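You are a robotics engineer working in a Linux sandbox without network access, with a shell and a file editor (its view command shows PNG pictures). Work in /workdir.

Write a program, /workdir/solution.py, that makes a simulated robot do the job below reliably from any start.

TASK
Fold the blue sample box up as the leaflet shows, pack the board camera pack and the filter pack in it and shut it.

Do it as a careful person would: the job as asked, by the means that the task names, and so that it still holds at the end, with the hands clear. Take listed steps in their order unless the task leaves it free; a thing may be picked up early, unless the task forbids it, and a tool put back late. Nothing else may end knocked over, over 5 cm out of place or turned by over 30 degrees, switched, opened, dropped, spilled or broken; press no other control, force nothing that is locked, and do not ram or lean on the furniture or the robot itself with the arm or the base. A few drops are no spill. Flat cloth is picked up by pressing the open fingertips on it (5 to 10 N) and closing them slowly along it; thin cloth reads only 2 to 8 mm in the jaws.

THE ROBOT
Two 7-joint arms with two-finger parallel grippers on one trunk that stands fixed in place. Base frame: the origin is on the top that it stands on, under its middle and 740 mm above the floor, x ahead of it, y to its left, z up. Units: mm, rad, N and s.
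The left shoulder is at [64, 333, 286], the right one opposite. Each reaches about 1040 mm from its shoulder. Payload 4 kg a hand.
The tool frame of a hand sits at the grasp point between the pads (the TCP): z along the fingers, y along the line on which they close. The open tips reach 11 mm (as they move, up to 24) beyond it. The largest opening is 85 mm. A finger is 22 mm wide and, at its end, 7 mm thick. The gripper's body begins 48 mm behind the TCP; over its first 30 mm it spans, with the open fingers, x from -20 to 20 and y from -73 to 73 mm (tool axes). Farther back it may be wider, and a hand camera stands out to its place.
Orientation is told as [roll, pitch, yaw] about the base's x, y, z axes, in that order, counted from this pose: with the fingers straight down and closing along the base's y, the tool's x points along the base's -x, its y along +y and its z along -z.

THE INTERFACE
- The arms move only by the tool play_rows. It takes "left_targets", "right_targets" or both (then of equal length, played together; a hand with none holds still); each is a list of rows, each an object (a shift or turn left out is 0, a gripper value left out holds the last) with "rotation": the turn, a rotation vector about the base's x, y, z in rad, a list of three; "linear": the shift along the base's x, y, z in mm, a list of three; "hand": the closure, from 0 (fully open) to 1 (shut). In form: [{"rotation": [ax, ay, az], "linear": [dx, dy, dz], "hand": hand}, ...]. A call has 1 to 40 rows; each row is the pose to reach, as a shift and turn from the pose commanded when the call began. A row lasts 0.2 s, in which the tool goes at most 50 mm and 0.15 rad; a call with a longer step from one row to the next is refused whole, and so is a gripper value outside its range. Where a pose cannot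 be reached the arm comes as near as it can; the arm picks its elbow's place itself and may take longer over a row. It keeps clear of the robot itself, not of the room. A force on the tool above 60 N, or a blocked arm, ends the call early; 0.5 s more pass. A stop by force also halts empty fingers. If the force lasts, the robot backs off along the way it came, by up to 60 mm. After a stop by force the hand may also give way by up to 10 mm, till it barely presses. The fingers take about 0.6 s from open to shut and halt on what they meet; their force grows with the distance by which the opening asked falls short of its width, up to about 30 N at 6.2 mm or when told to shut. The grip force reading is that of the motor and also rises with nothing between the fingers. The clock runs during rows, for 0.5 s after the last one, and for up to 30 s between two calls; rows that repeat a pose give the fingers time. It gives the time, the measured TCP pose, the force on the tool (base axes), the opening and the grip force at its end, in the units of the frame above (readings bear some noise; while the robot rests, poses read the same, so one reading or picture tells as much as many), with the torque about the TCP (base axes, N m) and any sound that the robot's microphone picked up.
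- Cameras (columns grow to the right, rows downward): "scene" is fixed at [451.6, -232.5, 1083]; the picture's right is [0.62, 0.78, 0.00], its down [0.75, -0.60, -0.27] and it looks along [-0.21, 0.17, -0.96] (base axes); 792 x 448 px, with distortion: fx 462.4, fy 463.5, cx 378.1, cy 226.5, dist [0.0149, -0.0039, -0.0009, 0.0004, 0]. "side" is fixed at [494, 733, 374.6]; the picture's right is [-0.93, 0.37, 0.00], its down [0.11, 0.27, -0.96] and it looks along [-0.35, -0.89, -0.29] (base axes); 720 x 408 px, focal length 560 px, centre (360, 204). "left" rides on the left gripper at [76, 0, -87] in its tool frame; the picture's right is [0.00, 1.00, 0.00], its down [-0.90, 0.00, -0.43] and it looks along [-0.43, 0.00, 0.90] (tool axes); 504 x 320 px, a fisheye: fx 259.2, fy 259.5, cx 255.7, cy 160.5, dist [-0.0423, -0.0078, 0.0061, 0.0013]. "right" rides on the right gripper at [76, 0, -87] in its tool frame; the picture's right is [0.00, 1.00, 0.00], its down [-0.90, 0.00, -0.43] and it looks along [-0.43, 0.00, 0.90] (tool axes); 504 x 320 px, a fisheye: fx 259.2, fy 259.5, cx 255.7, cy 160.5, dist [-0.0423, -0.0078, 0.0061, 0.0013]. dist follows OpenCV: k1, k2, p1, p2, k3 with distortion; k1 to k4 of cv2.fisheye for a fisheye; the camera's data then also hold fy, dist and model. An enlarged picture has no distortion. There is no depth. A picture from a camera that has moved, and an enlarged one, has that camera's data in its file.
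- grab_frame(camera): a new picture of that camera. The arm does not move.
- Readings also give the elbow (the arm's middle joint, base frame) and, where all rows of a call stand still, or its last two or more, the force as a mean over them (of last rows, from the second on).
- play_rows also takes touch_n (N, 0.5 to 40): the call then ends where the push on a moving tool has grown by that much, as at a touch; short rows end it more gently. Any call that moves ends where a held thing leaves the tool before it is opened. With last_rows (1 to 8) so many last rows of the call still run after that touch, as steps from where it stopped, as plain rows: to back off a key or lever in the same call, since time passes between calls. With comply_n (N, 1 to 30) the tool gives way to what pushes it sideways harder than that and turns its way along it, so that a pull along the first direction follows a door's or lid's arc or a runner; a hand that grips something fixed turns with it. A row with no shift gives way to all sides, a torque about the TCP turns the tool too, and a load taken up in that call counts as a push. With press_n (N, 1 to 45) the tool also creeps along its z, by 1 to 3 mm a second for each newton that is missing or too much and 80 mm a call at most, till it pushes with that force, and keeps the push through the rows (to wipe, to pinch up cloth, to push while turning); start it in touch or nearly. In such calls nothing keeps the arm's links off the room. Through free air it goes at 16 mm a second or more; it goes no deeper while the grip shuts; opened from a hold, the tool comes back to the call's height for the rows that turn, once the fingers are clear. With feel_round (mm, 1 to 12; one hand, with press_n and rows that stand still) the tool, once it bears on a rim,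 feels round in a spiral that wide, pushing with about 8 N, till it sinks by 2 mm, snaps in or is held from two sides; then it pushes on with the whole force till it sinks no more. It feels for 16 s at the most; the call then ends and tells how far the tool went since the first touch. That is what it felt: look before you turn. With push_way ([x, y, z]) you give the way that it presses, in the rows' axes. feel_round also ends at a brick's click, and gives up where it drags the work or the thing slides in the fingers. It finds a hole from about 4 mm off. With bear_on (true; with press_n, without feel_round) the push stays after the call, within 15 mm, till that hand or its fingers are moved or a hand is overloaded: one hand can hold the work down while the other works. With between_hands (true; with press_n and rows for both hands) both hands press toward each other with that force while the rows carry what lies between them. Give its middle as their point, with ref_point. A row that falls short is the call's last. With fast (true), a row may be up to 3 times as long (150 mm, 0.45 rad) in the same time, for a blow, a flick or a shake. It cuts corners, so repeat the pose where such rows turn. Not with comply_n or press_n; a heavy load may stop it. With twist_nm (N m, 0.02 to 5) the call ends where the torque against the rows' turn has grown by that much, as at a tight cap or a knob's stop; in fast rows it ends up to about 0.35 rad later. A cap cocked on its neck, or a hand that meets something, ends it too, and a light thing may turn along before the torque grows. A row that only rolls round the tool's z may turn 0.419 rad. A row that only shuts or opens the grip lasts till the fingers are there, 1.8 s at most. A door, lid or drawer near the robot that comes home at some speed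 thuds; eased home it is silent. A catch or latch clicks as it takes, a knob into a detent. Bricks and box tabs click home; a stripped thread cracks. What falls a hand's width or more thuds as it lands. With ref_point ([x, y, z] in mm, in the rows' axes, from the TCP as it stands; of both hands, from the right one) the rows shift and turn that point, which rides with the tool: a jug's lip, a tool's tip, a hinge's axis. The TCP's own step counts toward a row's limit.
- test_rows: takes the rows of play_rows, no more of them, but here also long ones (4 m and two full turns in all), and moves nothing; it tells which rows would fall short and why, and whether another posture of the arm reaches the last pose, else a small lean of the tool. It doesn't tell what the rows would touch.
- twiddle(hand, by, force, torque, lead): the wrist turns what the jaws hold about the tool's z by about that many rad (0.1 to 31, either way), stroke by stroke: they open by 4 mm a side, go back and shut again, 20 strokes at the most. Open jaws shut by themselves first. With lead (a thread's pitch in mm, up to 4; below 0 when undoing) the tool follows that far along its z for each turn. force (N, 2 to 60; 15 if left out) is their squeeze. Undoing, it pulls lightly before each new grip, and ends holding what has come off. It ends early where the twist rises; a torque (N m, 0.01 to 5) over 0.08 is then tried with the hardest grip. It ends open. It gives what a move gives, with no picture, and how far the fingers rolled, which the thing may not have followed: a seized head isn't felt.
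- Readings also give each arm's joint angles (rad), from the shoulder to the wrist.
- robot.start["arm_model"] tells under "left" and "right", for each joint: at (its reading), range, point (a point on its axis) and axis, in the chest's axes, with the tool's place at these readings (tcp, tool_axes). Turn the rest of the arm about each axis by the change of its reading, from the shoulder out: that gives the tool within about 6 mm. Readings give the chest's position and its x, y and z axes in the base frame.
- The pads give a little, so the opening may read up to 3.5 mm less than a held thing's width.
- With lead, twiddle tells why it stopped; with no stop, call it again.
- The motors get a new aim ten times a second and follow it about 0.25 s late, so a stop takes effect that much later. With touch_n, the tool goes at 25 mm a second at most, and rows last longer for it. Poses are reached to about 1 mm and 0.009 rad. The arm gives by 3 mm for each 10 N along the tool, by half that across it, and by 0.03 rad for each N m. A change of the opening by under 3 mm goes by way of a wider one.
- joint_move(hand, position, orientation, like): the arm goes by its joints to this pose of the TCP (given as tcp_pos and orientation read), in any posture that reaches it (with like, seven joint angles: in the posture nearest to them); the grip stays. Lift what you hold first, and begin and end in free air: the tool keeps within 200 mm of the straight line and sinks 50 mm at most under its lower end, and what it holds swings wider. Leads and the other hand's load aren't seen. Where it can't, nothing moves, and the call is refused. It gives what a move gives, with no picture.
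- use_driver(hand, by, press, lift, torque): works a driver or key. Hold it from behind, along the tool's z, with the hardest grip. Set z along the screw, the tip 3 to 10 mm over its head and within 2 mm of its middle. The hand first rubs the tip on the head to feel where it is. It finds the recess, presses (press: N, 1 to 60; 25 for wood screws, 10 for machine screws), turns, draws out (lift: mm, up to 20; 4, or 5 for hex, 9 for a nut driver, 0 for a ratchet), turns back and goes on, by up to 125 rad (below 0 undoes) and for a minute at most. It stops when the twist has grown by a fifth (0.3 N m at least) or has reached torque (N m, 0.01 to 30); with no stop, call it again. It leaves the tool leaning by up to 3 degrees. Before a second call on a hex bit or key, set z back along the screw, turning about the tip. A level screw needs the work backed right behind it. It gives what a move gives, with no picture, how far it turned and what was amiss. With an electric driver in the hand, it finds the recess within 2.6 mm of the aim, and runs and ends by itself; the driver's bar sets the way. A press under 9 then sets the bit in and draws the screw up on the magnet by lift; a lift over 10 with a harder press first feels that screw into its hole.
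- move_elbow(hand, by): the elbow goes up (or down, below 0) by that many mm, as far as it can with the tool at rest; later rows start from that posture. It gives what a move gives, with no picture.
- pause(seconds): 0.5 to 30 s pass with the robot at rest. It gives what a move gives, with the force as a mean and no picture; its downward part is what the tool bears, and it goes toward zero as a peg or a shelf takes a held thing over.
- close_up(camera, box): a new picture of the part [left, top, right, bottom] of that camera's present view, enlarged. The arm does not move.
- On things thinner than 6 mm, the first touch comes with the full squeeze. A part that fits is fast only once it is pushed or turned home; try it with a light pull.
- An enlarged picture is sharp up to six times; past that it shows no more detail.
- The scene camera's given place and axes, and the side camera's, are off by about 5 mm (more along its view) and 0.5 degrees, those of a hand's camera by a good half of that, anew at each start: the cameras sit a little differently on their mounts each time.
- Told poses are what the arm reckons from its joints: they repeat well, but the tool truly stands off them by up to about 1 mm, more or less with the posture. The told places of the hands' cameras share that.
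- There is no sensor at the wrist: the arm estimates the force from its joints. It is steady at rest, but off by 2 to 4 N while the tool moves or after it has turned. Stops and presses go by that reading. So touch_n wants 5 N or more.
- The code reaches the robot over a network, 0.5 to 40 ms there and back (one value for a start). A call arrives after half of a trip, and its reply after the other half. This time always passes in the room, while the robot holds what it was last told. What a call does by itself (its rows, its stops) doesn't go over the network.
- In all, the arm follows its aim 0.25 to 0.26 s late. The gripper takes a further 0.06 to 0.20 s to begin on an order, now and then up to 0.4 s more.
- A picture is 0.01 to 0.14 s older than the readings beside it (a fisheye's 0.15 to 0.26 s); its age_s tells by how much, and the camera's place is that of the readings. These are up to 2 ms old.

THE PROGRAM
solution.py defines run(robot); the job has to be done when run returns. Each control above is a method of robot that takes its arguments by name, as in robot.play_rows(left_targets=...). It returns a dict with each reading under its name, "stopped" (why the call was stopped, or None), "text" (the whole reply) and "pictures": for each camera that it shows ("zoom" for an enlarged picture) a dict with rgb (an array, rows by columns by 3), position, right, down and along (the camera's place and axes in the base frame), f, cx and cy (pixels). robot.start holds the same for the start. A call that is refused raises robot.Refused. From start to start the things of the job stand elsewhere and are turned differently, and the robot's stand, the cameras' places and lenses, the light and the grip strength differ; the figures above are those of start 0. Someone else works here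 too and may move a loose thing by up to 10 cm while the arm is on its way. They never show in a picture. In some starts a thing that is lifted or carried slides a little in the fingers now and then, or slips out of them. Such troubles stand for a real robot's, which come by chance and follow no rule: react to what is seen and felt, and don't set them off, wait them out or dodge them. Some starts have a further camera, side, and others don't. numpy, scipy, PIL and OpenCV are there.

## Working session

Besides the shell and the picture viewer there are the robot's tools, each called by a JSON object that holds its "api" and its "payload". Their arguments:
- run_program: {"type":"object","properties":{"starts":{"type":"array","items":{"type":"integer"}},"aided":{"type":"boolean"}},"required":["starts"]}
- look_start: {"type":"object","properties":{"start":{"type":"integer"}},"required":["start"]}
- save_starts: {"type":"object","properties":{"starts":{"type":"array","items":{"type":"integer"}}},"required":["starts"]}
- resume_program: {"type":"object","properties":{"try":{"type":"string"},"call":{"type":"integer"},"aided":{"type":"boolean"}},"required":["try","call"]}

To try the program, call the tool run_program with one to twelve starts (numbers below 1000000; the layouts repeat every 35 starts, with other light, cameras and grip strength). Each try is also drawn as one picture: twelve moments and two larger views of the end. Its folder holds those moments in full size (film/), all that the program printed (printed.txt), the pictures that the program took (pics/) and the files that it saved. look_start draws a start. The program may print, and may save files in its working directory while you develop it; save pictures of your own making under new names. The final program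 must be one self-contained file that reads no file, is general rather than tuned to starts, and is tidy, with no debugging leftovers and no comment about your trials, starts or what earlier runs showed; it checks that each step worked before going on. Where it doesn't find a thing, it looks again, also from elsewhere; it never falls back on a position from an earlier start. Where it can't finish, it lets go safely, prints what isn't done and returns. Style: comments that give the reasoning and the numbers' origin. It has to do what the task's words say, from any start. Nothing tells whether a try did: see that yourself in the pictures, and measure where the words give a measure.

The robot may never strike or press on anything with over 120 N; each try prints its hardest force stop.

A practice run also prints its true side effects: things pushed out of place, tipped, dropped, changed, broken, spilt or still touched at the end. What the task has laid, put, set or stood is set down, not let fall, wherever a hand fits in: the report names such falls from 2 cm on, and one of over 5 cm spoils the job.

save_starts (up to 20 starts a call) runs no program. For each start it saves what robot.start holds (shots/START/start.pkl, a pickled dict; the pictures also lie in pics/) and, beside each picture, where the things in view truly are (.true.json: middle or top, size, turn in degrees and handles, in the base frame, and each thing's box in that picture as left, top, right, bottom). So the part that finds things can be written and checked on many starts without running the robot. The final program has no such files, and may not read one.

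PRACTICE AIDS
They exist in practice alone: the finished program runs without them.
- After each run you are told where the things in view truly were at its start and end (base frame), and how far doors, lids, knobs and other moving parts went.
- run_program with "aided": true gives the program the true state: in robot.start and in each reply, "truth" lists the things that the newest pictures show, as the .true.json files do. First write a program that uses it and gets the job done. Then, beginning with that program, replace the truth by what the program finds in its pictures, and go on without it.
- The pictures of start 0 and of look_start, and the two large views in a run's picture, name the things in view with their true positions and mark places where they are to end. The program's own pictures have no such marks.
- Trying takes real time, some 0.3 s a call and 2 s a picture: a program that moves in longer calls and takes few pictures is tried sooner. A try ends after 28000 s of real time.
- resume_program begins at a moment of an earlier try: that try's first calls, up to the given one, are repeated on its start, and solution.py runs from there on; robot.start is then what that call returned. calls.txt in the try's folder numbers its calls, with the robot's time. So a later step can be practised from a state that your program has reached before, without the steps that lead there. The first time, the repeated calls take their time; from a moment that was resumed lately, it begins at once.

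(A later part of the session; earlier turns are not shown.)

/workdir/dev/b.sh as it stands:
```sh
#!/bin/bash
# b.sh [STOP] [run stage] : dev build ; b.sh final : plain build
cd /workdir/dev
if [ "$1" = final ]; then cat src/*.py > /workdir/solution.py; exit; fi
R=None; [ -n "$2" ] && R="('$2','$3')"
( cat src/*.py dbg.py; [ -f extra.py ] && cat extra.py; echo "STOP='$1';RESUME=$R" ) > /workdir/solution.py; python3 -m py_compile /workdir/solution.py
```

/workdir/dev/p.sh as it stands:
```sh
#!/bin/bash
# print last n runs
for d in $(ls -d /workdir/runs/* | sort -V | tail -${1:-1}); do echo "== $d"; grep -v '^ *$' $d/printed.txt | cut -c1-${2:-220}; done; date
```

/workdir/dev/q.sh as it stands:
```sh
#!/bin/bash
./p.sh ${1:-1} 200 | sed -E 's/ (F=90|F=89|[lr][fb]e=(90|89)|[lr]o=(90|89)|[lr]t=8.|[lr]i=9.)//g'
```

```bash
cd /workdir/dev
time python3 mock.py "range(35)" part | cut -c1-330; ./b.sh
```

```text
0 n74 t148 pick(l,f,q0,40,[ 93. 232.]) drag[210.   0.  96.] pick(r,b,q0,20,[ 215. -410.]) pick(l,f,q0,20,[245. 372.]) JMr@survey JMl@survey JMl@raise_flat_front JMr@raise_flat_front e 
1 n83 t176 pick(l,f,q0,20,[288.  59.]) drag[217. -41.  82.] drag[210.   0.  82.] pick(r,b,q2,20,[ 184. -546.]) pick(l,f,q0,20,[245. 372.]) JMr@survey JMl@survey e JMl@raise_flat_front JMr@raise_flat_front e pick/r/q2=-1
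2 n99 t201 pick(r,f,q2,20,[ 107. -147.]) push[  13.  115. -160.] push[ 52.  21. 145.] push[ 133. -135.   90.] drag[197.   0.  90.] pick(l,b,q2,20,[130. 540.]) pick(r,f,q2,20,[ 245. -372.]) JMl@survey JMr@survey e JMl@raise_flat_front JMr@raise_flat_front e raise_front/l/leaf=-5 pick/l/q2=-3
3 n73 t145 pick(l,f,q0,20,[290. 231.]) drag[210.   0. 108.] pick(r,b,q2,20,[ 253. -407.]) pick(l,f,q0,20,[245. 372.]) JMr@survey JMl@survey JMl@raise_flat_front JMr@raise_flat_front 
4 n94 t176 pick(r,b,q0,20,[ 287. -353.]) pick(l,f,q0,30,[280. 334.]) push[159.  68.  81.] drag[210.   0.  81.] pick(r,b,q0,20,[ 245. -372.]) pick(l,f,q0,20,[245. 372.]) JMl@survey JMr@survey e JMl@raise_flat_front JMr@raise_flat_front e 
5 n93 t175 pick(r,b,q2,30,[ 181. -289.]) pick(l,f,q0,40,[180. 337.]) push[253. -25.  91.] drag[210.   0.  91.] pick(r,b,q2,20,[ 245. -372.]) pick(l,f,q0,20,[245. 372.]) JMr@survey JMl@survey JMl@raise_flat_front JMr@raise_flat_front e 
6 n93 t172 pick(r,b,q0,40,[ 175. -230.]) pick(l,f,q0,30,[216. 314.]) push[164.  55.  93.] drag[210.   0.  93.] pick(r,b,q0,20,[ 245. -372.]) pick(l,f,q0,20,[245. 372.]) JMl@survey JMr@survey JMl@raise_flat_front JMr@raise_flat_front e take_posture/l/spin=-3
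7 n75 t157 pick(l,f,q0,30,[151. 235.]) drag[210.   0.  77.] pick(r,b,q2,20,[ 159. -620.]) pick(l,f,q0,20,[245. 372.]) JMr@survey JMl@survey e JMl@raise_flat_front JMr@raise_flat_front e take_posture/l/ikerr=-5
8 n94 t183 pick(r,b,q0,20,[ 267. -218.]) push[219.  53.  87.] drag[210.   0.  87.] pick(r,b,q0,20,[ 245. -372.]) pick(l,f,q1,40,[159. 387.]) pick(l,f,q0,20,[245. 372.]) JMl@survey JMr@survey JMl@raise_flat_front JMr@raise_flat_front e 
9 n74 t144 pick(l,f,q0,20,[268. 149.]) drag[212.  -3.  93.] pick(r,b,q2,20,[ 205. -430.]) pick(l,f,q0,20,[245. 372.]) JMr@survey JMl@survey JMl@raise_flat_front JMr@raise_flat_front e 
10 n75 t155 pick(l,f,q2,30,[101. 206.]) drag[210.   0.  84.] pick(r,b,q0,20,[ 307. -521.]) pick(l,f,q2,20,[245. 372.]) JMr@survey JMl@survey e JMl@raise_flat_front JMr@raise_flat_front e 
11 n73 t145 pick(l,f,q2,30,[195. 237.]) drag[210.   0.  89.] pick(r,b,q2,20,[ 278. -364.]) pick(l,f,q2,20,[245. 372.]) JMr@survey JMl@survey JMl@raise_flat_front JMr@raise_flat_front 
12 n93 t177 pick(l,f,q2,40,[183. 307.]) push[201. -64.  88.] drag[210.   0.  88.] pick(r,b,q0,30,[ 201. -406.]) pick(r,b,q0,20,[ 245. -372.]) pick(l,f,q2,20,[245. 372.]) JMr@survey JMl@survey JMl@raise_flat_front JMr@raise_flat_front 
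13 n86 t172 pick(l,f,q2,20,[208. 199.]) drag[210.   0.  85.] pick(r,b,q0,30,[  60. -530.]) pick(r,b,q0,20,[ 245. -470.]) pick(l,f,q2,20,[245. 372.]) JMr@survey JMl@survey JMl@raise_flat_front JMr@raise_flat_front e pick/r/q2=-1
14 n75 t154 pick(l,f,q3,40,[165. 350.]) drag[210.   0.  97.] pick(r,b,q0,20,[ 309. -397.]) pick(l,f,q2,20,[245. 372.]) JMr@survey JMl@survey e JMl@raise_flat_front JMr@raise_flat_front e take_posture/r/spin=-2
15 n86 t165 pick(l,f,q2,40,[125. 147.]) drag[210.   0.  73.] pick(r,b,q2,30,[ 155. -405.]) pick(r,b,q2,20,[ 245. -372.]) pick(l,f,q2,20,[245. 372.]) JMr@survey JMl@survey JMl@raise_flat_front JMr@raise_flat_front e 
16 n86 t160 pick(l,f,q2,30,[230. 314.]) drag[210.   0. 110.] pick(r,b,q0,30,[ 189. -387.]) pick(r,b,q0,20,[ 245. -372.]) pick(l,f,q2,20,[245. 372.]) JMr@survey JMl@survey JMl@raise_flat_front JMr@raise_flat_front e 
17 n73 t138 pick(l,f,q0,30,[228. 278.]) drag[210.   0.  90.] pick(r,b,q2,20,[ 224. -381.]) pick(l,f,q0,20,[245. 372.]) JMr@survey JMl@survey JMl@raise_flat_front JMr@raise_flat_front 
18 n74 t150 pick(r,b,q0,20,[ 183. -192.]) drag[210.   0.  89.] pick(r,b,q0,20,[ 245. -372.]) pick(l,f,q0,20,[275. 378.]) JMl@survey JMr@survey JMl@raise_flat_front JMr@raise_flat_front e 
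19 n94 t180 pick(r,b,q0,30,[ 193. -241.]) pick(l,f,q1,30,[154. 256.]) push[125.  62.  83.] drag[210.   0.  83.] pick(r,b,q0,20,[ 245. -372.]) pick(l,f,q0,20,[245. 372.]) JMl@survey JMr@survey e JMl@raise_flat_front JMr@raise_flat_front e take_posture/l/spin=-2
20 n85 t171 pick(r,b,q1,40,[ 133. -228.]) pick(l,f,q0,40,[157. 261.]) drag[210.   0.  76.] pick(r,b,q2,20,[ 245. -372.]) pick(l,f,q0,20,[245. 372.]) JMl@survey JMr@survey JMl@raise_flat_front JMr@raise_flat_front e 
21 n82 t159 pick(l,f,q2,30,[102. 195.]) push[171. -45.  90.] drag[210.   0.  90.] pick(r,b,q2,20,[ 265. -359.]) pick(l,f,q2,20,[245. 372.]) JMr@survey JMl@survey JMl@raise_flat_front JMr@raise_flat_front e 
22 n93 t174 pick(r,b,q0,30,[ 236. -310.]) pick(l,f,q0,20,[239. 217.]) push[151. -16.  90.] drag[210.   0.  90.] pick(r,b,q0,20,[ 245. -372.]) pick(l,f,q0,20,[245. 372.]) JMr@survey JMl@survey JMl@raise_flat_front JMr@raise_flat_front e 
23 n131 t263 pick(l,b,q0,20,[134. 143.]) drag[ 20. -57. -93.] push[   0.  -91. -148.] push[  58. -175.  157.] drag[ 96. -10. 157.] push[ 74. -91. 112.] drag[126. -39. 112.] push[ 140. -104.   92.] drag[194.   0.  92.] pick(l,b,q0,20,[245. 372.]) pick(r,f,q2,20,[ 241. -419.]) JMr@survey JMl@survey e e JMl@raise_flat_front JMr@rai
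24 n83 t165 pick(l,f,q0,20,[184. 201.]) push[ 221. -136.   96.] drag[210.   0.  96.] pick(r,b,q0,20,[ 230. -406.]) pick(l,f,q0,20,[245. 372.]) JMr@survey JMl@survey e JMl@raise_flat_front JMr@raise_flat_front e approach/l/wd=-3
25 n92 t195 pick(l,f,q0,20,[289.  92.]) push[ 223. -225.   93.] drag[213. -55.  93.] drag[210.   0.  93.] pick(r,b,q0,20,[ 193. -599.]) pick(l,f,q0,20,[245. 372.]) JMr@survey JMl@survey e JMl@raise_flat_front JMr@raise_flat_front e take_posture/l/ikerr=-5 pick/r/q2=-5
26 n134 t252 pick(l,b,q1,30,[ 61. 193.]) drag[  21.  -49. -102.] push[ 114.  -60. -152.] drag[  49.  -11. -152.] push[ 100. -119.  143.] drag[108. -16. 143.] push[ 179. -125.  103.] drag[180.  -0. 103.] pick(l,b,q0,20,[245. 372.]) pick(r,f,q3,30,[ 206. -406.]) pick(r,f,q0,20,[ 245. -372.]) JMr@survey JMl@survey e JMl@raise_flat_
27 n75 t154 pick(l,f,q1,40,[ 74. 195.]) drag[210.   0. 104.] pick(r,b,q0,20,[ 258. -422.]) pick(l,f,q0,20,[245. 372.]) JMr@survey JMl@survey e JMl@raise_flat_front JMr@raise_flat_front e 
28 n74 t152 pick(l,f,q2,30,[191. 235.]) drag[210.   0.  74.] pick(r,b,q0,20,[ 234. -480.]) pick(l,f,q2,20,[245. 372.]) JMr@survey JMl@survey JMl@raise_flat_front JMr@raise_flat_front e take_posture/r/spin=-4 pick/r/q2=0
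29 n86 t156 pick(r,b,q0,40,[  84. -229.]) pick(l,f,q0,30,[206. 298.]) drag[210.   0. 102.] pick(r,b,q0,20,[ 245. -372.]) pick(l,f,q0,20,[245. 372.]) JMl@survey JMr@survey e JMl@raise_flat_front JMr@raise_flat_front e 
30 n113 t219 pick(r,f,q0,10,[ 55. 127.]) pick(l,f,q0,20,[270. 235.]) drag[210.   0. 113.] push[247. -11.  93.] drag[210.   0.  93.] pick(r,b,q2,40,[ 190. -424.]) pick(r,b,q2,20,[ 245. -470.]) pick(l,f,q0,20,[245. 372.]) JMr@survey JMl@survey JMl@raise_flat_front JMr@raise_flat_front e 
31 n123 t254 pick(l,f,q0,20,[  -3. -113.]) drag[ 23.  43. -72.] push[114.  64. -22.] push[82. 71. -2.] push[ 97. 145.  38.] drag[109.  17.  38.] push[80. 77. 73.] drag[175.   0.  73.] pick(l,b,q2,20,[157. 450.]) pick(l,f,q0,20,[245. 372.]) JMl@survey JMr@survey e JMl@raise_flat_front JMr@raise_flat_front e 
32 n86 t166 pick(r,b,q2,40,[ 208. -333.]) pick(l,f,q2,20,[ 81. 159.]) drag[210.   0. 104.] pick(r,b,q2,20,[ 245. -372.]) pick(l,f,q2,20,[245. 372.]) JMr@survey JMl@survey e JMl@raise_flat_front JMr@raise_flat_front e 
33 n143 t282 pick(r,f,q2,30,[ 191. -206.]) push[ 70. 193. -52.] drag[ 32.  27. -52.] push[110.  78.  -2.] drag[73.  5. -2.] push[ 77. 116.  58.] drag[122.  31.  58.] push[150. 125.  88.] drag[194.   0.  88.] pick(l,b,q0,20,[224. 469.]) pick(r,f,q1,40,[ 170. -400.]) pick(r,f,q2,20,[ 245. -372.]) JMl@survey JMr@survey JMl@raise_fl
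34 n94 t180 pick(r,b,q2,30,[ 123. -179.]) push[274.  89.  87.] drag[210.   0.  87.] pick(r,b,q2,20,[ 245. -372.]) pick(l,f,q2,30,[180. 387.]) pick(l,f,q2,20,[245. 372.]) JMl@survey JMr@survey JMl@raise_flat_front JMr@raise_flat_front e approach/l/mast=-1
real	1m29.702s
user	1m29.457s
sys	0m0.303s
```

{"api": "run_program", "payload": {"starts": [0,31,5], "aided": true}}

```text
start 0: the program ran to its end; ended at 524 s after 267 calls; force stops 0; side effects: none; picture: runs/042_start0/film.png
truly, at the start (base frame, mm): blue sample box middle [169.0, -107.0, 2.0], turned 96.0 degrees; board camera pack middle [215.0, -410.0, 10.0], turned -5.0 degrees; blue sample box inside top [165.0, -108.0, 3.0], turned 96.0 degrees; filter pack middle [93.0, 232.0, 9.0], turned -19.0 degrees; blue sample box front wall middle [253.0, -99.0, 2.0], turned to 0.0 degrees (shut 90.0, open 0.0); blue sample box right front ear middle [240.0, 9.0, 2.0], turned to -0.0 degrees (shut 90.0, open 0.0); blue sample box left front ear middle [262.0, -207.0, 2.0], turned to -0.0 degrees (shut 90.0, open 0.0); blue sample box right outer wall middle [157.0, 11.0, 2.0], turned to -0.0 degrees (shut 90.0, open 0.0); blue sample box left outer wall middle [181.0, -226.0, 2.0], turned to -0.0 degrees (shut 90.0, open 0.0); blue sample box right wall top middle [153.0, 45.0, 2.0], turned to 0.0 degrees (shut 90.0, open 0.0); blue sample box left wall top middle [184.0, -260.0, 2.0], turned to 0.0 degrees (shut 90.0, open 0.0); blue sample box right inner wall middle [150.0, 78.0, 2.0], turned to 0.0 degrees (shut 90.0, open 0.0); blue sample box left inner wall middle [188.0, -293.0, 2.0], turned to 0.0 degrees (shut 90.0, open 0.0); blue sample box back wall middle [85.0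, -116.0, 2.0], turned to -0.0 degrees (shut 90.0, open 0.0); blue sample box right back ear middle [75.0, -8.0, 2.0], turned to 0.0 degrees (shut 90.0, open 0.0); blue sample box left back ear middle [97.0, -224.0, 2.0], turned to 0.0 degrees (shut 90.0, open 0.0)
truly, at the end (base frame, mm): blue sample box middle [250.0, 2.0, 2.0], turned 90.0 degrees; board camera pack middle [215.0, -410.0, 10.0], turned -5.0 degrees; blue sample box inside top [246.0, 2.0, 3.0], turned 90.0 degrees; filter pack middle [243.0, 373.0, 9.0], turned 0.0 degrees; blue sample box left inner wall middle [250.0, -184.0, 2.0], turned to 0.1 degrees (shut 90.0, open 0.0); blue sample box right wall top middle [250.0, 138.0, 44.0], turned to 37.5 degrees (shut 90.0, open 0.0); blue sample box right inner wall middle [250.0, 118.0, 69.0], turned to 56.9 degrees (shut 90.0, open 0.0); blue sample box left wall top middle [250.0, -151.0, 2.0], turned to -0.1 degrees (shut 90.0, open 0.0); blue sample box right lid wing middle [176.0, 102.0, 113.0], turned to 1.3 degrees (shut 90.0, open 0.0); blue sample box left lid wing middle [176.0, -97.0, 113.0], turned to 1.2 degrees (shut 90.0, open 0.0); blue sample box right outer wall middle [250.0, 114.0, 21.0], turned to 39.8 degrees (shut 90.0, open 0.0); blue sample box right front ear middle [282.0, 88.0, 32.0], turned to 87.0 degrees (shut 90.0, open 0.0); blue sample box left outer wall middle [250.0, -117.0, 2.0], turned to 0.3 degrees (shut 90.0, open 0.0); blue sample box left front ear middle [282.0, -84.0, 32.0], turned to 86.7 degrees (shut 90.0, open 0.0); blue sample box right back ear middle [214.0, 90.0, 35.0], turned to 81.8 degrees (shut 90.0, open 0.0); blue sample box left back ear middle [214.0, -86.0, 35.0], turned to 82.1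 degrees (shut 90.0, open 0.0)
truly, parts that move: blue sample box front wall turns from 90 (shut) to 0 (open) degrees: 0 at the start, -8.3 to 147.4 on the way, 86.5 at the end; blue sample box right front ear turns from 90 (shut) to 0 (open) degrees: -0 at the start, -25.4 to 149.1 on the way, 87 at the end; blue sample box left front ear turns from 90 (shut) to 0 (open) degrees: -0 at the start, -25.4 to 148.3 on the way, 86.7 at the end; blue sample box right outer wall turns from 90 (shut) to 0 (open) degrees: -0 at the start, -0.3 to 90.4 on the way, 39.8 at the end; blue sample box left outer wall turns from 90 (shut) to 0 (open) degrees: -0 at the start, -0.4 to 0.9 on the way, 0.3 at the end; blue sample box right wall top turns from 90 (shut) to 0 (open) degrees: 0 at the start, -0.1 to 72.2 on the way, 37.5 at the end; blue sample box left wall top turns from 90 (shut) to 0 (open) degrees: 0 at the start, -0.2 to 0 on the way, -0.1 at the end; blue sample box right inner wall turns from 90 (shut) to 0 (open) degrees: 0 at the start, -0.1 to 111.1 on the way, 56.9 at the end

start 31: the program ran to its end; ended at 903 s after 450 calls; force stops 0; side effects: none; picture: runs/042_start31/film.png
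truly, at the start (base frame, mm): blue sample box middle [31.0, 161.0, 2.0], turned -72.0 degrees; board camera pack middle [157.0, 450.0, 10.0], turned -127.0 degrees; blue sample box inside top [34.0, 162.0, 3.0], turned -72.0 degrees; filter pack middle [-3.0, -113.0, 9.0], turned -123.0 degrees; leaflet middle [423.0, 115.0, 133.0], turned -86.0 degrees; blue sample box right lid wing middle [221.0, 118.0, 2.0], turned to 0.0 degrees (shut 90.0, open 0.0); blue sample box tuck flap middle [265.0, 236.0, 2.0], turned to -0.0 degrees (shut 90.0, open 0.0); blue sample box right back ear middle [143.0, 83.0, 2.0], turned to 0.0 degrees (shut 90.0, open 0.0); blue sample box lid middle [190.0, 212.0, 2.0], turned to -0.0 degrees (shut 90.0, open 0.0); blue sample box right inner wall middle [87.0, -16.0, 2.0], turned to 0.0 degrees (shut 90.0, open 0.0); blue sample box right wall top middle [77.0, 16.0, 2.0], turned to 0.0 degrees (shut 90.0, open 0.0); blue sample box back wall middle [111.0, 187.0, 2.0], turned to -0.0 degrees (shut 90.0, open 0.0); blue sample box right outer wall middle [67.0, 48.0, 2.0], turned to -0.0 degrees (shut 90.0, open 0.0); blue sample box left lid wing middle [160.0, 307.0, 2.0], turned to 0.0 degrees (shut 90.0, open 0.0)
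truly, at the end (base frame, mm): blue sample box middle [250.0, -49.0, 2.0], turned 90.0 degrees; board camera pack middle [157.0, 450.0, 10.0], turned -127.0 degrees; blue sample box inside top [246.0, -49.0, 3.0], turned 90.0 degrees; filter pack middle [245.0, -372.0, 9.0], turned 0.0 degrees; blue sample box left inner wall middle [251.0, -235.0, 2.0], turned to 0.1 degrees (shut 90.0, open 0.0); blue sample box left wall top middle [251.0, -202.0, 2.0], turned to -0.2 degrees (shut 90.0, open 0.0); blue sample box left lid wing middle [178.0, -149.0, 114.0], turned to 1.2 degrees (shut 90.0, open 0.0); leaflet middle [445.0, 117.0, 133.0], turned -86.0 degrees; blue sample box left front ear middle [283.0, -134.0, 32.0], turned to 88.0 degrees (shut 90.0, open 0.0); blue sample box left outer wall middle [251.0, -168.0, 2.0], turned to 0.3 degrees (shut 90.0, open 0.0); blue sample box left back ear middle [215.0, -137.0, 34.0], turned to 82.3 degrees (shut 90.0, open 0.0); blue sample box right inner wall middle [249.0, 88.0, 51.0], turned to 51.9 degrees (shut 90.0, open 0.0); blue sample box right wall top middle [249.0, 100.0, 21.0], turned to 48.5 degrees (shut 90.0, open 0.0); blue sample box tuck flap middle [163.0, -50.0, 191.0], turned to 0.3 degrees (shut 90.0, open 0.0); blue sample box front wall middle [306.0, -48.0, 32.0], turned to 85.8 degrees (shut 90.0, open 0.0); blue sample box right lid wing middle [176.0, 50.0, 114.0], turned to 1.2 degrees (shut 90.0, open 0.0)
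truly, parts that move: blue sample box right lid wing turns from 90 (shut) to 0 (open) degrees: 0 at the start, 0 to 5.4 on the way, 1.2 at the end; blue sample box tuck flap turns from 90 (shut) to 0 (open) degrees: -0 at the start, -0.3 to 0.5 on the way, 0.3 at the end; blue sample box right back ear turns from 90 (shut) to 0 (open) degrees: 0 at the start, -42.1 to 140.3 on the way, 71.2 at the end; blue sample box lid turns from 90 (shut) to 0 (open) degrees: -0 at the start, -2.2 to 7.3 on the way, 0.1 at the end; blue sample box right inner wall turns from 90 (shut) to 0 (open) degrees: 0 at the start, -0.2 to 108.9 on the way, 51.9 at the end; blue sample box right wall top turns from 90 (shut) to 0 (open) degrees: 0 at the start, -0.2 to 85.4 on the way, 48.5 at the end; blue sample box back wall turns from 90 (shut) to 0 (open) degrees: -0 at the start, -0.2 to 152 on the way, 80 at the end; blue sample box right outer wall turns from 90 (shut) to 0 (open) degrees: -0 at the start, -1.2 to 90.3 on the way, 15.2 at the end

start 5: the program ran to its end; ended at 687 s after 331 calls; force stops 0; side effects: none; picture: runs/042_start5/film.png
truly, at the start (base frame, mm): blue sample box middle [217.0, -13.0, 2.0], turned 111.0 degrees; board camera pack middle [181.0, -289.0, 10.0], turned -172.0 degrees; blue sample box inside top [213.0, -14.0, 3.0], turned 111.0 degrees; filter pack middle [180.0, 337.0, 9.0], turned -45.0 degrees; blue sample box left front ear middle [333.0, -86.0, 2.0], turned to -0.0 degrees (shut 90.0, open 0.0); blue sample box left inner wall middle [282.0, -187.0, 2.0], turned to 0.0 degrees (shut 90.0, open 0.0); blue sample box left wall top middle [270.0, -156.0, 2.0], turned to 0.0 degrees (shut 90.0, open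 0.0); blue sample box right front ear middle [257.0, 118.0, 2.0], turned to -0.0 degrees (shut 90.0, open 0.0); blue sample box front wall middle [296.0, 17.0, 2.0], turned to 0.0 degrees (shut 90.0, open 0.0); blue sample box left outer wall middle [259.0, -124.0, 2.0], turned to -0.0 degrees (shut 90.0, open 0.0); blue sample box right outer wall middle [175.0, 99.0, 2.0], turned to -0.0 degrees (shut 90.0, open 0.0); blue sample box right wall top middle [163.0, 130.0, 2.0], turned to 0.0 degrees (shut 90.0, open 0.0); blue sample box right inner wall middle [152.0, 162.0, 2.0], turned to 0.0 degrees (shut 90.0, open 0.0); blue sample box left back ear middle [177.0, -144.0, 2.0], turned to 0.0 degrees (shut 90.0, open 0.0)
truly, at the end (base frame, mm): blue sample box middle [266.0, 40.0, 2.0], turned 90.0 degrees; board camera pack middle [260.0, 88.0, 13.0], turned -179.0 degrees; blue sample box inside top [262.0, 40.0, 3.0], turned 90.0 degrees; filter pack middle [260.0, 25.0, 12.0], turned 0.0 degrees; blue sample box right wall top middle [266.0, 125.0, 63.0], turned to 79.4 degrees (shut 90.0, open 0.0); blue sample box right front ear middle [297.0, 125.0, 31.0], turned to 89.5 degrees (shut 90.0, open 0.0); blue sample box right outer wall middle [266.0, 128.0, 32.0], turned to 89.6 degrees (shut 90.0, open 0.0); blue sample box right inner wall middle [266.0, 121.0, 34.0], turned to 99.8 degrees (shut 90.0, open 0.0); blue sample box right lid wing middle [265.0, 116.0, 38.0], turned to 91.2 degrees (shut 90.0, open 0.0); blue sample box right back ear middle [237.0, 125.0, 30.0], turned to 89.5 degrees (shut 90.0, open 0.0); blue sample box left wall top middle [266.0, -46.0, 63.0], turned to 80.2 degrees (shut 90.0, open 0.0); blue sample box lid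 middle [266.0, 40.0, 60.0], turned to 91.7 degrees (shut 90.0, open 0.0); blue sample box left front ear middle [296.0, -46.0, 31.0], turned to 89.5 degrees (shut 90.0, open 0.0); blue sample box left outer wall middle [266.0, -49.0, 32.0], turned to 89.6 degrees (shut 90.0, open 0.0); blue sample box front wall middle [320.0, 39.0, 32.0], turned to 89.5 degrees (shut 90.0, open 0.0); blue sample box tuck flap middle [317.0, 39.0, 31.0], turned to 87.9 degrees (shut 90.0, open 0.0)
truly, parts that move: blue sample box left front ear turns from 90 (shut) to 0 (open) degrees: -0 at the start, -17.7 to 148.2 on the way, 89.5 at the end; blue sample box left inner wall turns from 90 (shut) to 0 (open) degrees: 0 at the start, 0 to 109.7 on the way, 99 at the end; blue sample box left wall top turns from 90 (shut) to 0 (open) degrees: 0 at the start, -0.2 to 85 on the way, 80.2 at the end; blue sample box right front ear turns from 90 (shut) to 0 (open) degrees: -0 at the start, -17.7 to 148.2 on the way, 89.5 at the end; blue sample box front wall turns from 90 (shut) to 0 (open) degrees: 0 at the start, -9.2 to 144.5 on the way, 89.5 at the end; blue sample box left outer wall turns from 90 (shut) to 0 (open) degrees: -0 at the start, -1.1 to 90.4 on the way, 89.6 at the end; blue sample box right outer wall turns from 90 (shut) to 0 (open) degrees: -0 at the start, -0.4 to 90.4 on the way, 89.6 at the end; blue sample box right wall top turns from 90 (shut) to 0 (open) degrees: 0 at the start, 0 to 83.2 on the way, 79.4 at the end
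```

```bash
cd /workdir/dev; ./q.sh 3
```

```text
== /workdir/runs/042_start0
[0] == survey real0 t=0 box(169 -107 2)96,0 
  [10] locate True (168.3 -105.2 95.7) err(-0.7 1.8 -0.3) f505
  [10] spot board  True (213 -409 -5) ('(215 -410 10)', -5.0)
  [10] spot filter True (93 234 -19) ('(93 232 9)', -19.0)
[10] == clear_table real55 t=20 box(169 -107 2)96,0 
  [14] spot filter True (94 233 -20) ('(93 232 9)', -19.0)
  [27] spot filter True (244 375 -1) ('(243 373 9)', 0.0)
[27] == raise_flat_front real105 t=61 box(169 -107 2)96,0 
  [30] locate True (168.2 -105.2 95.6) err(-0.8 1.8 -0.4) f219
   [35] >> stopped in row 3 (left hand): the held thing left the tool; the commanded pose is now the measured one
   [37] >> stopped in row 2 (left hand): the held thing left the tool; the commanded pose is now the measured one
  [41] locate True (211.3 -27.5 99.3) err(-0.7 1.5 0.3) f233
   [47] >> stopped in row 2 (left hand): the held thing left the tool; the commanded pose is now the measured one
  [51] locate True (210.7 -12.2 99.9) err(-0.3 1.8 -0.1) f236
  [57] locate True (210.8 -15.3 100.2) err(-0.2 -1.3 0.2) f446
  [62] locate True (210.8 -14.7 100.3) err(-0.2 -0.7 0.3) f102
[74] == crease_back real249 t=150 box(210 -13 2)101,0
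  [79] locate True (262.0 0.6 90.0) err(-0.0 -1.4 0.0) f57
  [100] locate True (230.2 -0.7 90.1) err(0.2 -1.7 0.1) f21
  seen back 56
[100] == stand_walls real383 t=199 box(230 1 2)90,0 B=58
  [102] locate True (230.2 -0.7 90.0) err(0.2 -1.7 0.0) f22
  [123] locate True (232.3 0.3 90.0) err(0.3 -0.7 -0.0) f37
  seen front 88
  seen back 80
[123] == fold_ears-1 real524 t=257 box(232 1 2)90,0 F=84 B=82 rfe=-10 lfe=-10 lbe=-16
  [132] locate True (250.3 -1.7 90.1) err(0.3 -1.7 0.1) f20
  [147] locate True (250.5 -1.7 90.1) err(-0.5 -1.7 0.1) f21
  seen ('back ear', -1) 92
  seen ('front ear', -1) 84
[147] == fold_ears1 real697 t=317 box(251 0 2)90,0 B=86 rfe=-9 lfe=87 rbe=-16 lbe=82 L=1
  [157] locate True (250.0 0.8 90.3) err(0.0 -0.2 0.3) f19
  [172] locate True (250.1 0.7 90.5) err(0.1 -0.3 0.5) f22
  seen ('back ear', 1) 92
  seen ('front ear', 1) 96
[172] == fold_side1 real892 t=382 box(250 1 2)90,0 B=85 rfe=87 lfe=87 rbe=82 lbe=82 L=1 lw=1
  [174] locate True (250.0 0.2 90.1) err(0.0 -0.8 0.1) f21
Setback: the tabs of a side wall did not click home
  [197] at ['fold_side:1514'] t=423 L(256 84 115) F(1 -1 1) o0 R(304 -55 58) F(-0 1 -0) o3 box(250 2 2)90,0 rfe=87 lfe=87 rbe=82 lbe=82 ro=42 rt=39 ri=58 rw=1
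  [210] locate True (249.7 -0.4 89.6) err(-0.3 -2.4 -0.4) f46
  [215] locate True (250.0 -16.0 90.1) err(0.0 -18.0 0.1) f12
Setback: the box has shifted under the hand that holds it
  [215] at ['fold_side:1503', 'hold:891', 'measure:926'] t=448 L(320 150 245) F(-2 -2 2) o84 R(305 -54 58) F(0 1 0) o3 box(250 2 2)90,0 B=82 rfe=87 lfe=87 rbe=82 lbe=82 ro=39 lw=1
  [225] locate True (249.8 -0.5 90.3) err(-0.2 -2.5 0.3) f47
  [230] locate True (249.8 -17.7 90.1) err(-0.2 -18.7 0.1) f12
Setback: the box has shifted under the hand that holds it
  [230] at ['fold_side:1503', 'hold:891', 'measure:926'] t=469 L(320 151 245) F(-1 -0 0) o84 R(304 -54 58) F(0 0 -0) o3 box(250 1 2)90,0 B=81 rfe=87 lfe=87 rbe=82 lbe=82 ro=40 lw=1
  [240] locate True (248.5 -0.5 90.5) err(-0.5 -2.5 0.5) f50
  [245] locate True (249.9 -17.5 90.1) err(-0.1 -18.5 0.1) f13
Setback: the box has shifted under the hand that holds it
  [245] at ['fold_side:1503', 'hold:891', 'measure:926'] t=490 L(320 152 246) F(-2 -2 2) o84 R(304 -54 57) F(1 0 0) o3 box(250 1 2)90,0 B=80 rfe=87 lfe=87 rbe=82 lbe=82 ro=40 lw=1
  [255] locate True (249.5 -0.6 90.3) err(-0.5 -1.6 0.3) f49
  [260] locate True (249.9 49.6 90.0) err(-0.1 47.6 0.0) f27
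Setback: the box has shifted under the hand that holds it
  [260] at ['fold_side:1503', 'hold:891', 'measure:926'] t=513 L(320 152 245) F(-3 -2 1) o84 R(304 -54 57) F(-0 -2 -0) o3 box(250 2 2)90,0 B=79 rfe=87 lfe=87 rbe=82 lbe=82 ro=40 lw=1
GAVE UP
[267] END real1177 t=524 L(360 420 245) F(-0 -1 3) o84 R(360 -420 245) F(-2 -1 -1) o85 box(250 2 2)90,0 rfe=87 lfe=87 rbe=82 lbe=82 ro=40 rt=38 ri=57 rw=1 lw=1
== /workdir/runs/042_start5
[0] == survey real0 t=0 box(217 -13 2)111,0 
  [10] locate True (216.4 -12.9 110.5) err(-0.6 0.1 -0.5) f537
  [10] spot board  True (180 -289 -172) ('(181 -289 10)', -172.0)
  [10] spot filter True (180 336 -46) ('(180 337 9)', -45.0)
[10] == clear_table real57 t=20 box(217 -13 2)111,0 
  [14] spot board  True (180 -290 -172) ('(181 -289 10)', -172.0)
  [27] spot board  True (245 -372 180) ('(246 -372 10)', -180.0)
  [29] spot filter True (179 337 -46) ('(180 337 9)', -45.0)
  [42] spot filter True (245 372 -0) ('(246 372 9)', 0.0)
[42] == raise_flat_front real150 t=85 box(217 -13 2)111,0 
  [45] locate True (216.2 -13.1 110.5) err(-0.8 -0.1 -0.5) f224
  [51] locate True (216.2 -13.1 110.4) err(-0.8 -0.1 -0.6) f446
  [56] locate True (216.2 -12.8 110.4) err(-0.8 0.2 -0.6) f98
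[68] == crease_back real234 t=129 box(216 -13 2)111,0
  [73] locate True (260.7 1.2 89.4) err(0.7 0.2 -0.6) f54
  [94] locate True (229.4 -0.0 89.6) err(0.4 -1.0 -0.4) f18
  seen back 60
[94] == stand_walls real368 t=179 box(229 1 2)90,0 B=58
  [96] locate True (229.5 -0.3 89.8) err(0.5 -0.3 -0.2) f21
  [117] locate True (229.2 1.4 90.4) err(0.2 0.4 0.4) f41
  seen front 80
  seen back 84
[117] == fold_ears-1 real505 t=237 box(229 1 2)90,0 F=82 B=83 rfe=-4 lfe=-4 lbe=-17 L=1
  [126] locate True (249.2 -1.0 89.7) err(0.2 0.0 -0.3) f20
  [141] locate True (248.8 -0.9 89.6) err(-0.2 0.1 -0.4) f20
  seen ('back ear', -1) 92
  seen ('front ear', -1) 96
[141] == fold_ears1 real682 t=299 box(249 -1 2)90,0 B=85 rfe=-4 lfe=87 rbe=-17 lbe=83 L=1
  [151] locate True (249.9 1.9 90.0) err(0.9 0.9 0.0) f20
  [166] locate True (249.5 1.7 90.1) err(0.5 0.7 0.1) f21
  seen ('back ear', 1) 80
  seen ('front ear', 1) 84
[166] == fold_side1 real872 t=364 box(249 1 2)90,0 B=86 rfe=87 lfe=86 rbe=83 lbe=83 L=1 lw=1
  [168] locate True (249.7 0.2 90.0) err(-0.3 1.2 0.0) f19
   [182] >> heard: click, click
[186] == fold_side-1 real970 t=402 box(249 0 2)90,0 B=84 lfe=86 lbe=83 rw=1
  [191] locate True (248.3 0.0 90.0) err(-0.7 -1.0 0.0) f58
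   [205] >> heard: click, click
[209] == pack_in12 real1070 t=446 box(249 0 2)90,0 ri=100 lw=1
  [216] locate True (247.4 -0.1 89.8) err(-1.6 -0.1 -0.2) f48
  [216] spot board  False  ('(246 -372 10)', -180.0)
  [216] spot board  True (245 -373 -180) ('(246 -372 10)', -180.0)
  [220] spot board  True (245 -373 180) ('(246 -372 10)', -180.0)
  [231] locate True (247.6 -0.1 90.0) err(-1.4 -0.1 -0.0) f50
  [231] spot board  True (242 11 180) ('(243 10 13)', -180.0)
  packed True (11.0 5.7) 90
[231] == make_room real1131 t=483 box(249 0 2)90,0 rw=1 lw=1
  [240] locate True (247.6 -0.1 89.8) err(-1.4 -0.1 -0.2) f49
  [240] spot board  True (242 50 -179) ('(243 49 13)', -178.0)
  packed True (49.6 6.1) 91
[240] == pack_in-16 real1153 t=498 box(249 0 2)90,0 rw=1 lw=1
  [242] locate True (247.6 -0.1 89.8) err(-1.4 -0.1 -0.2) f49
  [242] spot filter False  ('(246 372 9)', 0.0)
  [242] spot filter True (245 373 0) ('(246 372 9)', 0.0)
  [245] spot filter True (245 373 -0) ('(246 372 9)', 0.0)
  [256] locate True (247.7 -0.3 89.9) err(-1.3 -0.3 -0.1) f48
  [256] spot filter True (242 -15 0) ('(243 -15 12)', 0.0)
  packed True (-14.7 5.4) -90
[256] == fold_wing1 real1198 t=530 box(249 0 2)90,0 rw=1 lw=1
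  [259] locate True (247.7 -0.3 89.9) err(-1.3 -0.3 -0.1) f50
  [265] locate True (265.5 -40.2 90.0) err(-1.5 -0.2 -0.0) f54
  [277] locate True (265.3 -40.3 90.0) err(-0.7 0.7 -0.0) f52
  seen ('wing', 1) 88
[277] == fold_wing-1 real1291 t=573 box(266 -41 2)90,0 B=85 li=100 L=-1 lw=1
  [285] locate True (264.7 39.9 90.0) err(-1.3 0.9 0.0) f53
  [297] locate True (265.0 39.9 90.0) err(-1.0 -0.1 0.0) f54
  seen ('wing', -1) 96
[297] == crease_tuck real1407 t=618 box(266 40 2)90,0 B=86 ri=100 L=-1 rw=91
  [299] locate True (250.4 40.1 90.0) err(-0.6 -0.9 0.0) f54
[307] == shut_lid real1456 t=640 box(266 40 2)90,0 B=86 ri=100 rw=91 lw=93 T=34
  [315] locate True (264.9 39.7 90.0) err(-1.1 -0.3 0.0) f33
  steered t=668 box(266 40 2)90,0 rt=79 ri=100 L=65 rw=91 lw=93 T=109
  press_lid 61.1 t=677 box(266 40 2)90,0 rt=79 ri=100 L=92 rw=91 lw=93 T=88
   [324] >> stopped in row 2 (left hand): the held thing left the tool; the commanded pose is now the measured one
  [329] locate True (265.4 40.0 89.8) err(-0.6 -0.0 -0.2) f80
[331] END real1547 t=687 L(359 420 245) F(-1 0 -2) o85 R(360 -420 245) F(-0 0 2) o85 box(266 40 2)90,0 rt=79 ri=100 L=92 rw=91 T=88
== /workdir/runs/042_start31
[0] == survey real0 t=0 box(31 161 2)-72,0 
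  [10] locate True (31.1 161.2 -72.2) err(0.1 0.2 -0.2) f370
  [10] spot board  True (158 450 -127) ('(157 450 10)', -127.0)
  [10] spot filter True (-3 -114 -123) ('(-3 -113 9)', -123.0)
[10] == clear_table real50 t=18 box(31 161 2)-72,0 
   [13] >> left hand out of reach, approached as far as the arm can: row 21 (row 21: the arm would meet the other arm; short by 19.0 mm and 0.0 rad)
Setback: the left hand cannot reach its place
  [13] at ['clear_table:1108', 'put_aside:1095', 'pick:1051', 'move:683', 'move_both:679'] t=45 L(125 -150 194) F(4 1 2) o78 R(360 -419 245) F(3 2 -2) o85 box(31 161 2)-72,0 
   [15] >> left hand out of reach, approached as far as the arm can: row 1 (row 1: the arm would meet the other arm; short by 22.0 mm and 0.0 rad)
While backing off, the left hand cannot reach its place
  [19] spot board  True (157 450 -127) ('(157 450 10)', -127.0)
  [22] spot filter True (-3 -113 -123) ('(-3 -113 9)', -123.0)
  [24] spot filter True (-3 -113 -124) ('(-3 -113 9)', -123.0)
  [37] spot filter True (270 -234 1) ('(270 -235 9)', 1.0)
  [39] spot filter True (269 -235 -0) ('(270 -235 9)', 1.0)
  [52] spot filter True (246 -371 0) ('(245 -372 9)', 0.0)
[52] == raise_flat_front real188 t=113 box(31 161 2)-72,0 
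  [55] locate True (30.9 161.1 -72.2) err(-0.1 0.1 -0.2) f144
   [61] >> stopped in row 2 (right hand): the held thing left the tool; the commanded pose is now the measured one
  [65] locate True (11.0 75.0 -80.8) err(0.0 0.0 0.2) f207
  [75] locate True (-18.2 116.7 -39.8) err(-0.2 0.7 0.2) f153
   [80] >> stopped in row 6 (left hand): the held thing left the tool; the commanded pose is now the measured one
   [82] >> stopped in row 2 (left hand): the held thing left the tool; the commanded pose is now the measured one
  [86] locate True (44.0 41.3 -44.0) err(-0.0 0.3 0.0) f190
  [96] locate True (84.5 108.4 -3.0) err(0.5 0.4 -0.0) f178
  [106] locate True (72.5 178.4 32.9) err(0.5 0.4 -0.1) f159
   [111] >> stopped in row 9 (right hand): the held thing left the tool; the commanded pose is now the measured one
  [117] locate True (88.8 26.4 25.5) err(13.8 -28.6 9.5) f19
  [127] locate True (39.6 108.4 50.2) err(-0.4 -0.6 0.2) f165
   [133] >> stopped in row 2 (right hand): the held thing left the tool; the commanded pose is now the measured one
  [137] locate True (97.2 39.7 38.1) err(0.2 -0.3 0.1) f178
  [147] locate True (59.3 87.6 64.7) err(0.3 0.6 -0.3) f181
   [149] >> right hand out of reach, approached as far as the arm can: row 29 (row 29: the arm would meet the robot's body; short by 11.0 mm and 0.0 rad)
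Setback: the right hand cannot reach its place
  [149] at ['raise_flat_front:1724', 'square_up:1250', 'drag:1158', 'approach:1150', 'move:683', 'move_both:679'] t=327 L(360 420 245) F(6 -1 1) o85 R(-26 193 116) F(1 -1 1) o70 box(59 87 2)65,0 
  [157] locate True (59.1 87.5 64.6) err(0.1 0.5 -0.4) f182
   [164] >> stopped in row 3 (right hand): the held thing left the tool; the commanded pose is now the measured one
  [168] locate True (136.5 30.4 64.0) err(-14.5 -65.6 -16.0) f29
  [178] locate True (154.5 161.8 94.7) err(0.5 -5.2 -0.3) f70
   [184] >> stopped in row 9 (right hand): the held thing left the tool; the commanded pose is now the measured one
   [186] >> stopped in row 2 (right hand): the held thing left the tool; the commanded pose is now the measured one
  [190] locate True (185.9 48.8 89.2) err(-0.1 -5.2 0.2) f45
   [196] >> stopped in row 2 (left hand): the held thing left the tool; the commanded pose is now the measured one
  [200] locate True (194.1 22.5 87.0) err(0.1 -0.5 0.0) f233
   [205] >> stopped in row 2 (left hand): the held thing left the tool; the commanded pose is now the measured one
   [207] >> stopped in row 2 (left hand): the held thing left the tool; the commanded pose is now the measured one
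  [211] locate True (192.6 9.4 86.6) err(-0.4 0.4 -0.4) f234
  [217] locate True (192.3 9.0 86.5) err(-0.7 -0.0 -0.5) f440
  [222] locate True (191.9 9.0 86.5) err(-1.1 0.0 -0.5) f100
[234] == crease_back real757 t=476 box(192 10 2)87,0
  [239] locate True (261.3 2.6 89.6) err(0.3 0.6 -0.4) f52
  [260] locate True (230.3 1.6 90.0) err(0.3 0.6 -0.0) f20
  seen back 60
[260] == stand_walls real911 t=526 box(230 1 2)90,0 B=58
  [262] locate True (229.9 0.1 89.8) err(0.9 0.1 -0.2) f19
  [283] locate True (228.9 0.5 90.2) err(-0.1 0.5 0.2) f36
  seen front 80
  seen back 88
[283] == fold_ears-1 real1045 t=584 box(229 0 2)90,0 F=82 B=86 rfe=-8 lfe=-8 lbe=-18
  [292] locate True (250.2 0.0 90.0) err(0.2 1.0 0.0) f21
  [307] locate True (250.2 0.2 90.0) err(0.2 0.2 0.0) f21
  seen ('back ear', -1) 88
  seen ('front ear', -1) 96
[307] == fold_ears1 real1209 t=648 box(250 0 2)90,0 B=86 rfe=-8 lfe=88 rbe=-18 lbe=83 L=1
  [317] locate True (249.9 -1.1 90.3) err(-0.1 -0.1 0.3) f20
  [332] locate True (249.7 -1.4 90.5) err(-0.3 0.6 0.5) f20
  seen ('back ear', 1) 88
  seen ('front ear', 1) 96
[332] == fold_side1 real1386 t=713 box(250 -2 2)90,0 B=86 rfe=86 lfe=88 rbe=82 lbe=82 L=1 lw=1
  [334] locate True (249.7 -0.2 90.1) err(0.7 -0.2 0.1) f22
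Setback: the tabs of a side wall did not click home
  [357] at ['fold_side:1514'] t=756 L(256 84 115) F(2 0 -0) o0 R(304 -54 58) F(-0 1 3) o3 box(249 1 2)90,0 rfe=86 lfe=88 rbe=82 lbe=82 ro=50 rt=44 ri=56 rw=1
  [370] locate True (249.0 0.9 89.9) err(-0.0 -0.1 -0.1) f57
  [375] locate True (249.9 35.5 90.0) err(-0.1 36.5 0.0) f24
Setback: the box has shifted under the hand that holds it
  [375] at ['fold_side:1503', 'hold:891', 'measure:926'] t=784 L(320 150 245) F(2 -1 0) o85 R(304 -55 57) F(0 0 1) o3 box(250 -1 2)90,0 B=83 rfe=86 lfe=88 rbe=82 lbe=82 ri=56 lw=1
  [384] locate True (248.4 34.0 90.7) err(-1.6 35.0 0.7) f14
  [389] locate True (249.9 -5.3 90.1) err(-0.1 30.7 0.1) f23
   [400] >> stopped in row 3 (left hand): the held thing left the tool; the commanded pose is now the measured one
Setback: the tabs of a side wall did not click home
  [412] at ['fold_side:1514'] t=847 L(255 78 115) F(2 -0 -0) o0 R(304 -54 58) F(-2 -1 1) o3 box(249 -35 2)91,0 B=82 rfe=56 lfe=88 rbe=71 lbe=82 ro=6 rt=49 ri=52 rw=1
  [424] locate True (247.5 13.3 91.0) err(-1.5 48.3 0.0) f31
  [429] locate True (249.7 13.5 90.1) err(-0.3 62.5 0.1) f25
Setback: the box has shifted under the hand that holds it
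  [429] at ['fold_side:1503', 'hold:891', 'measure:926'] t=871 L(320 152 244) F(2 -1 0) o85 R(304 -54 57) F(-1 2 -0) o3 box(250 -49 2)90,0 B=81 rfe=69 lfe=88 rbe=71 lbe=82 ro=9 ri=52 lw=1
  [438] locate True (248.2 -1.1 90.8) err(-1.8 47.9 0.8) f30
  [443] locate True (249.7 13.4 90.1) err(-0.3 62.4 0.1) f25
Setback: the box has shifted under the hand that holds it
  [443] at ['fold_side:1503', 'hold:891', 'measure:926'] t=893 L(320 152 245) F(1 0 1) o85 R(305 -54 58) F(0 0 2) o3 box(250 -49 2)90,0 B=80 rfe=69 lfe=88 rbe=71 lbe=82 ro=9 ri=52 lw=1
GAVE UP
[450] END real1771 t=903 L(359 419 245) F(2 0 -0) o85 R(360 -419 246) F(2 2 -0) o84 box(250 -49 2)90,0 F=86 lfe=88 lbe=82 rt=48 ri=52 rw=1 lw=1
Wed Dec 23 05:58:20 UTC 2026
```

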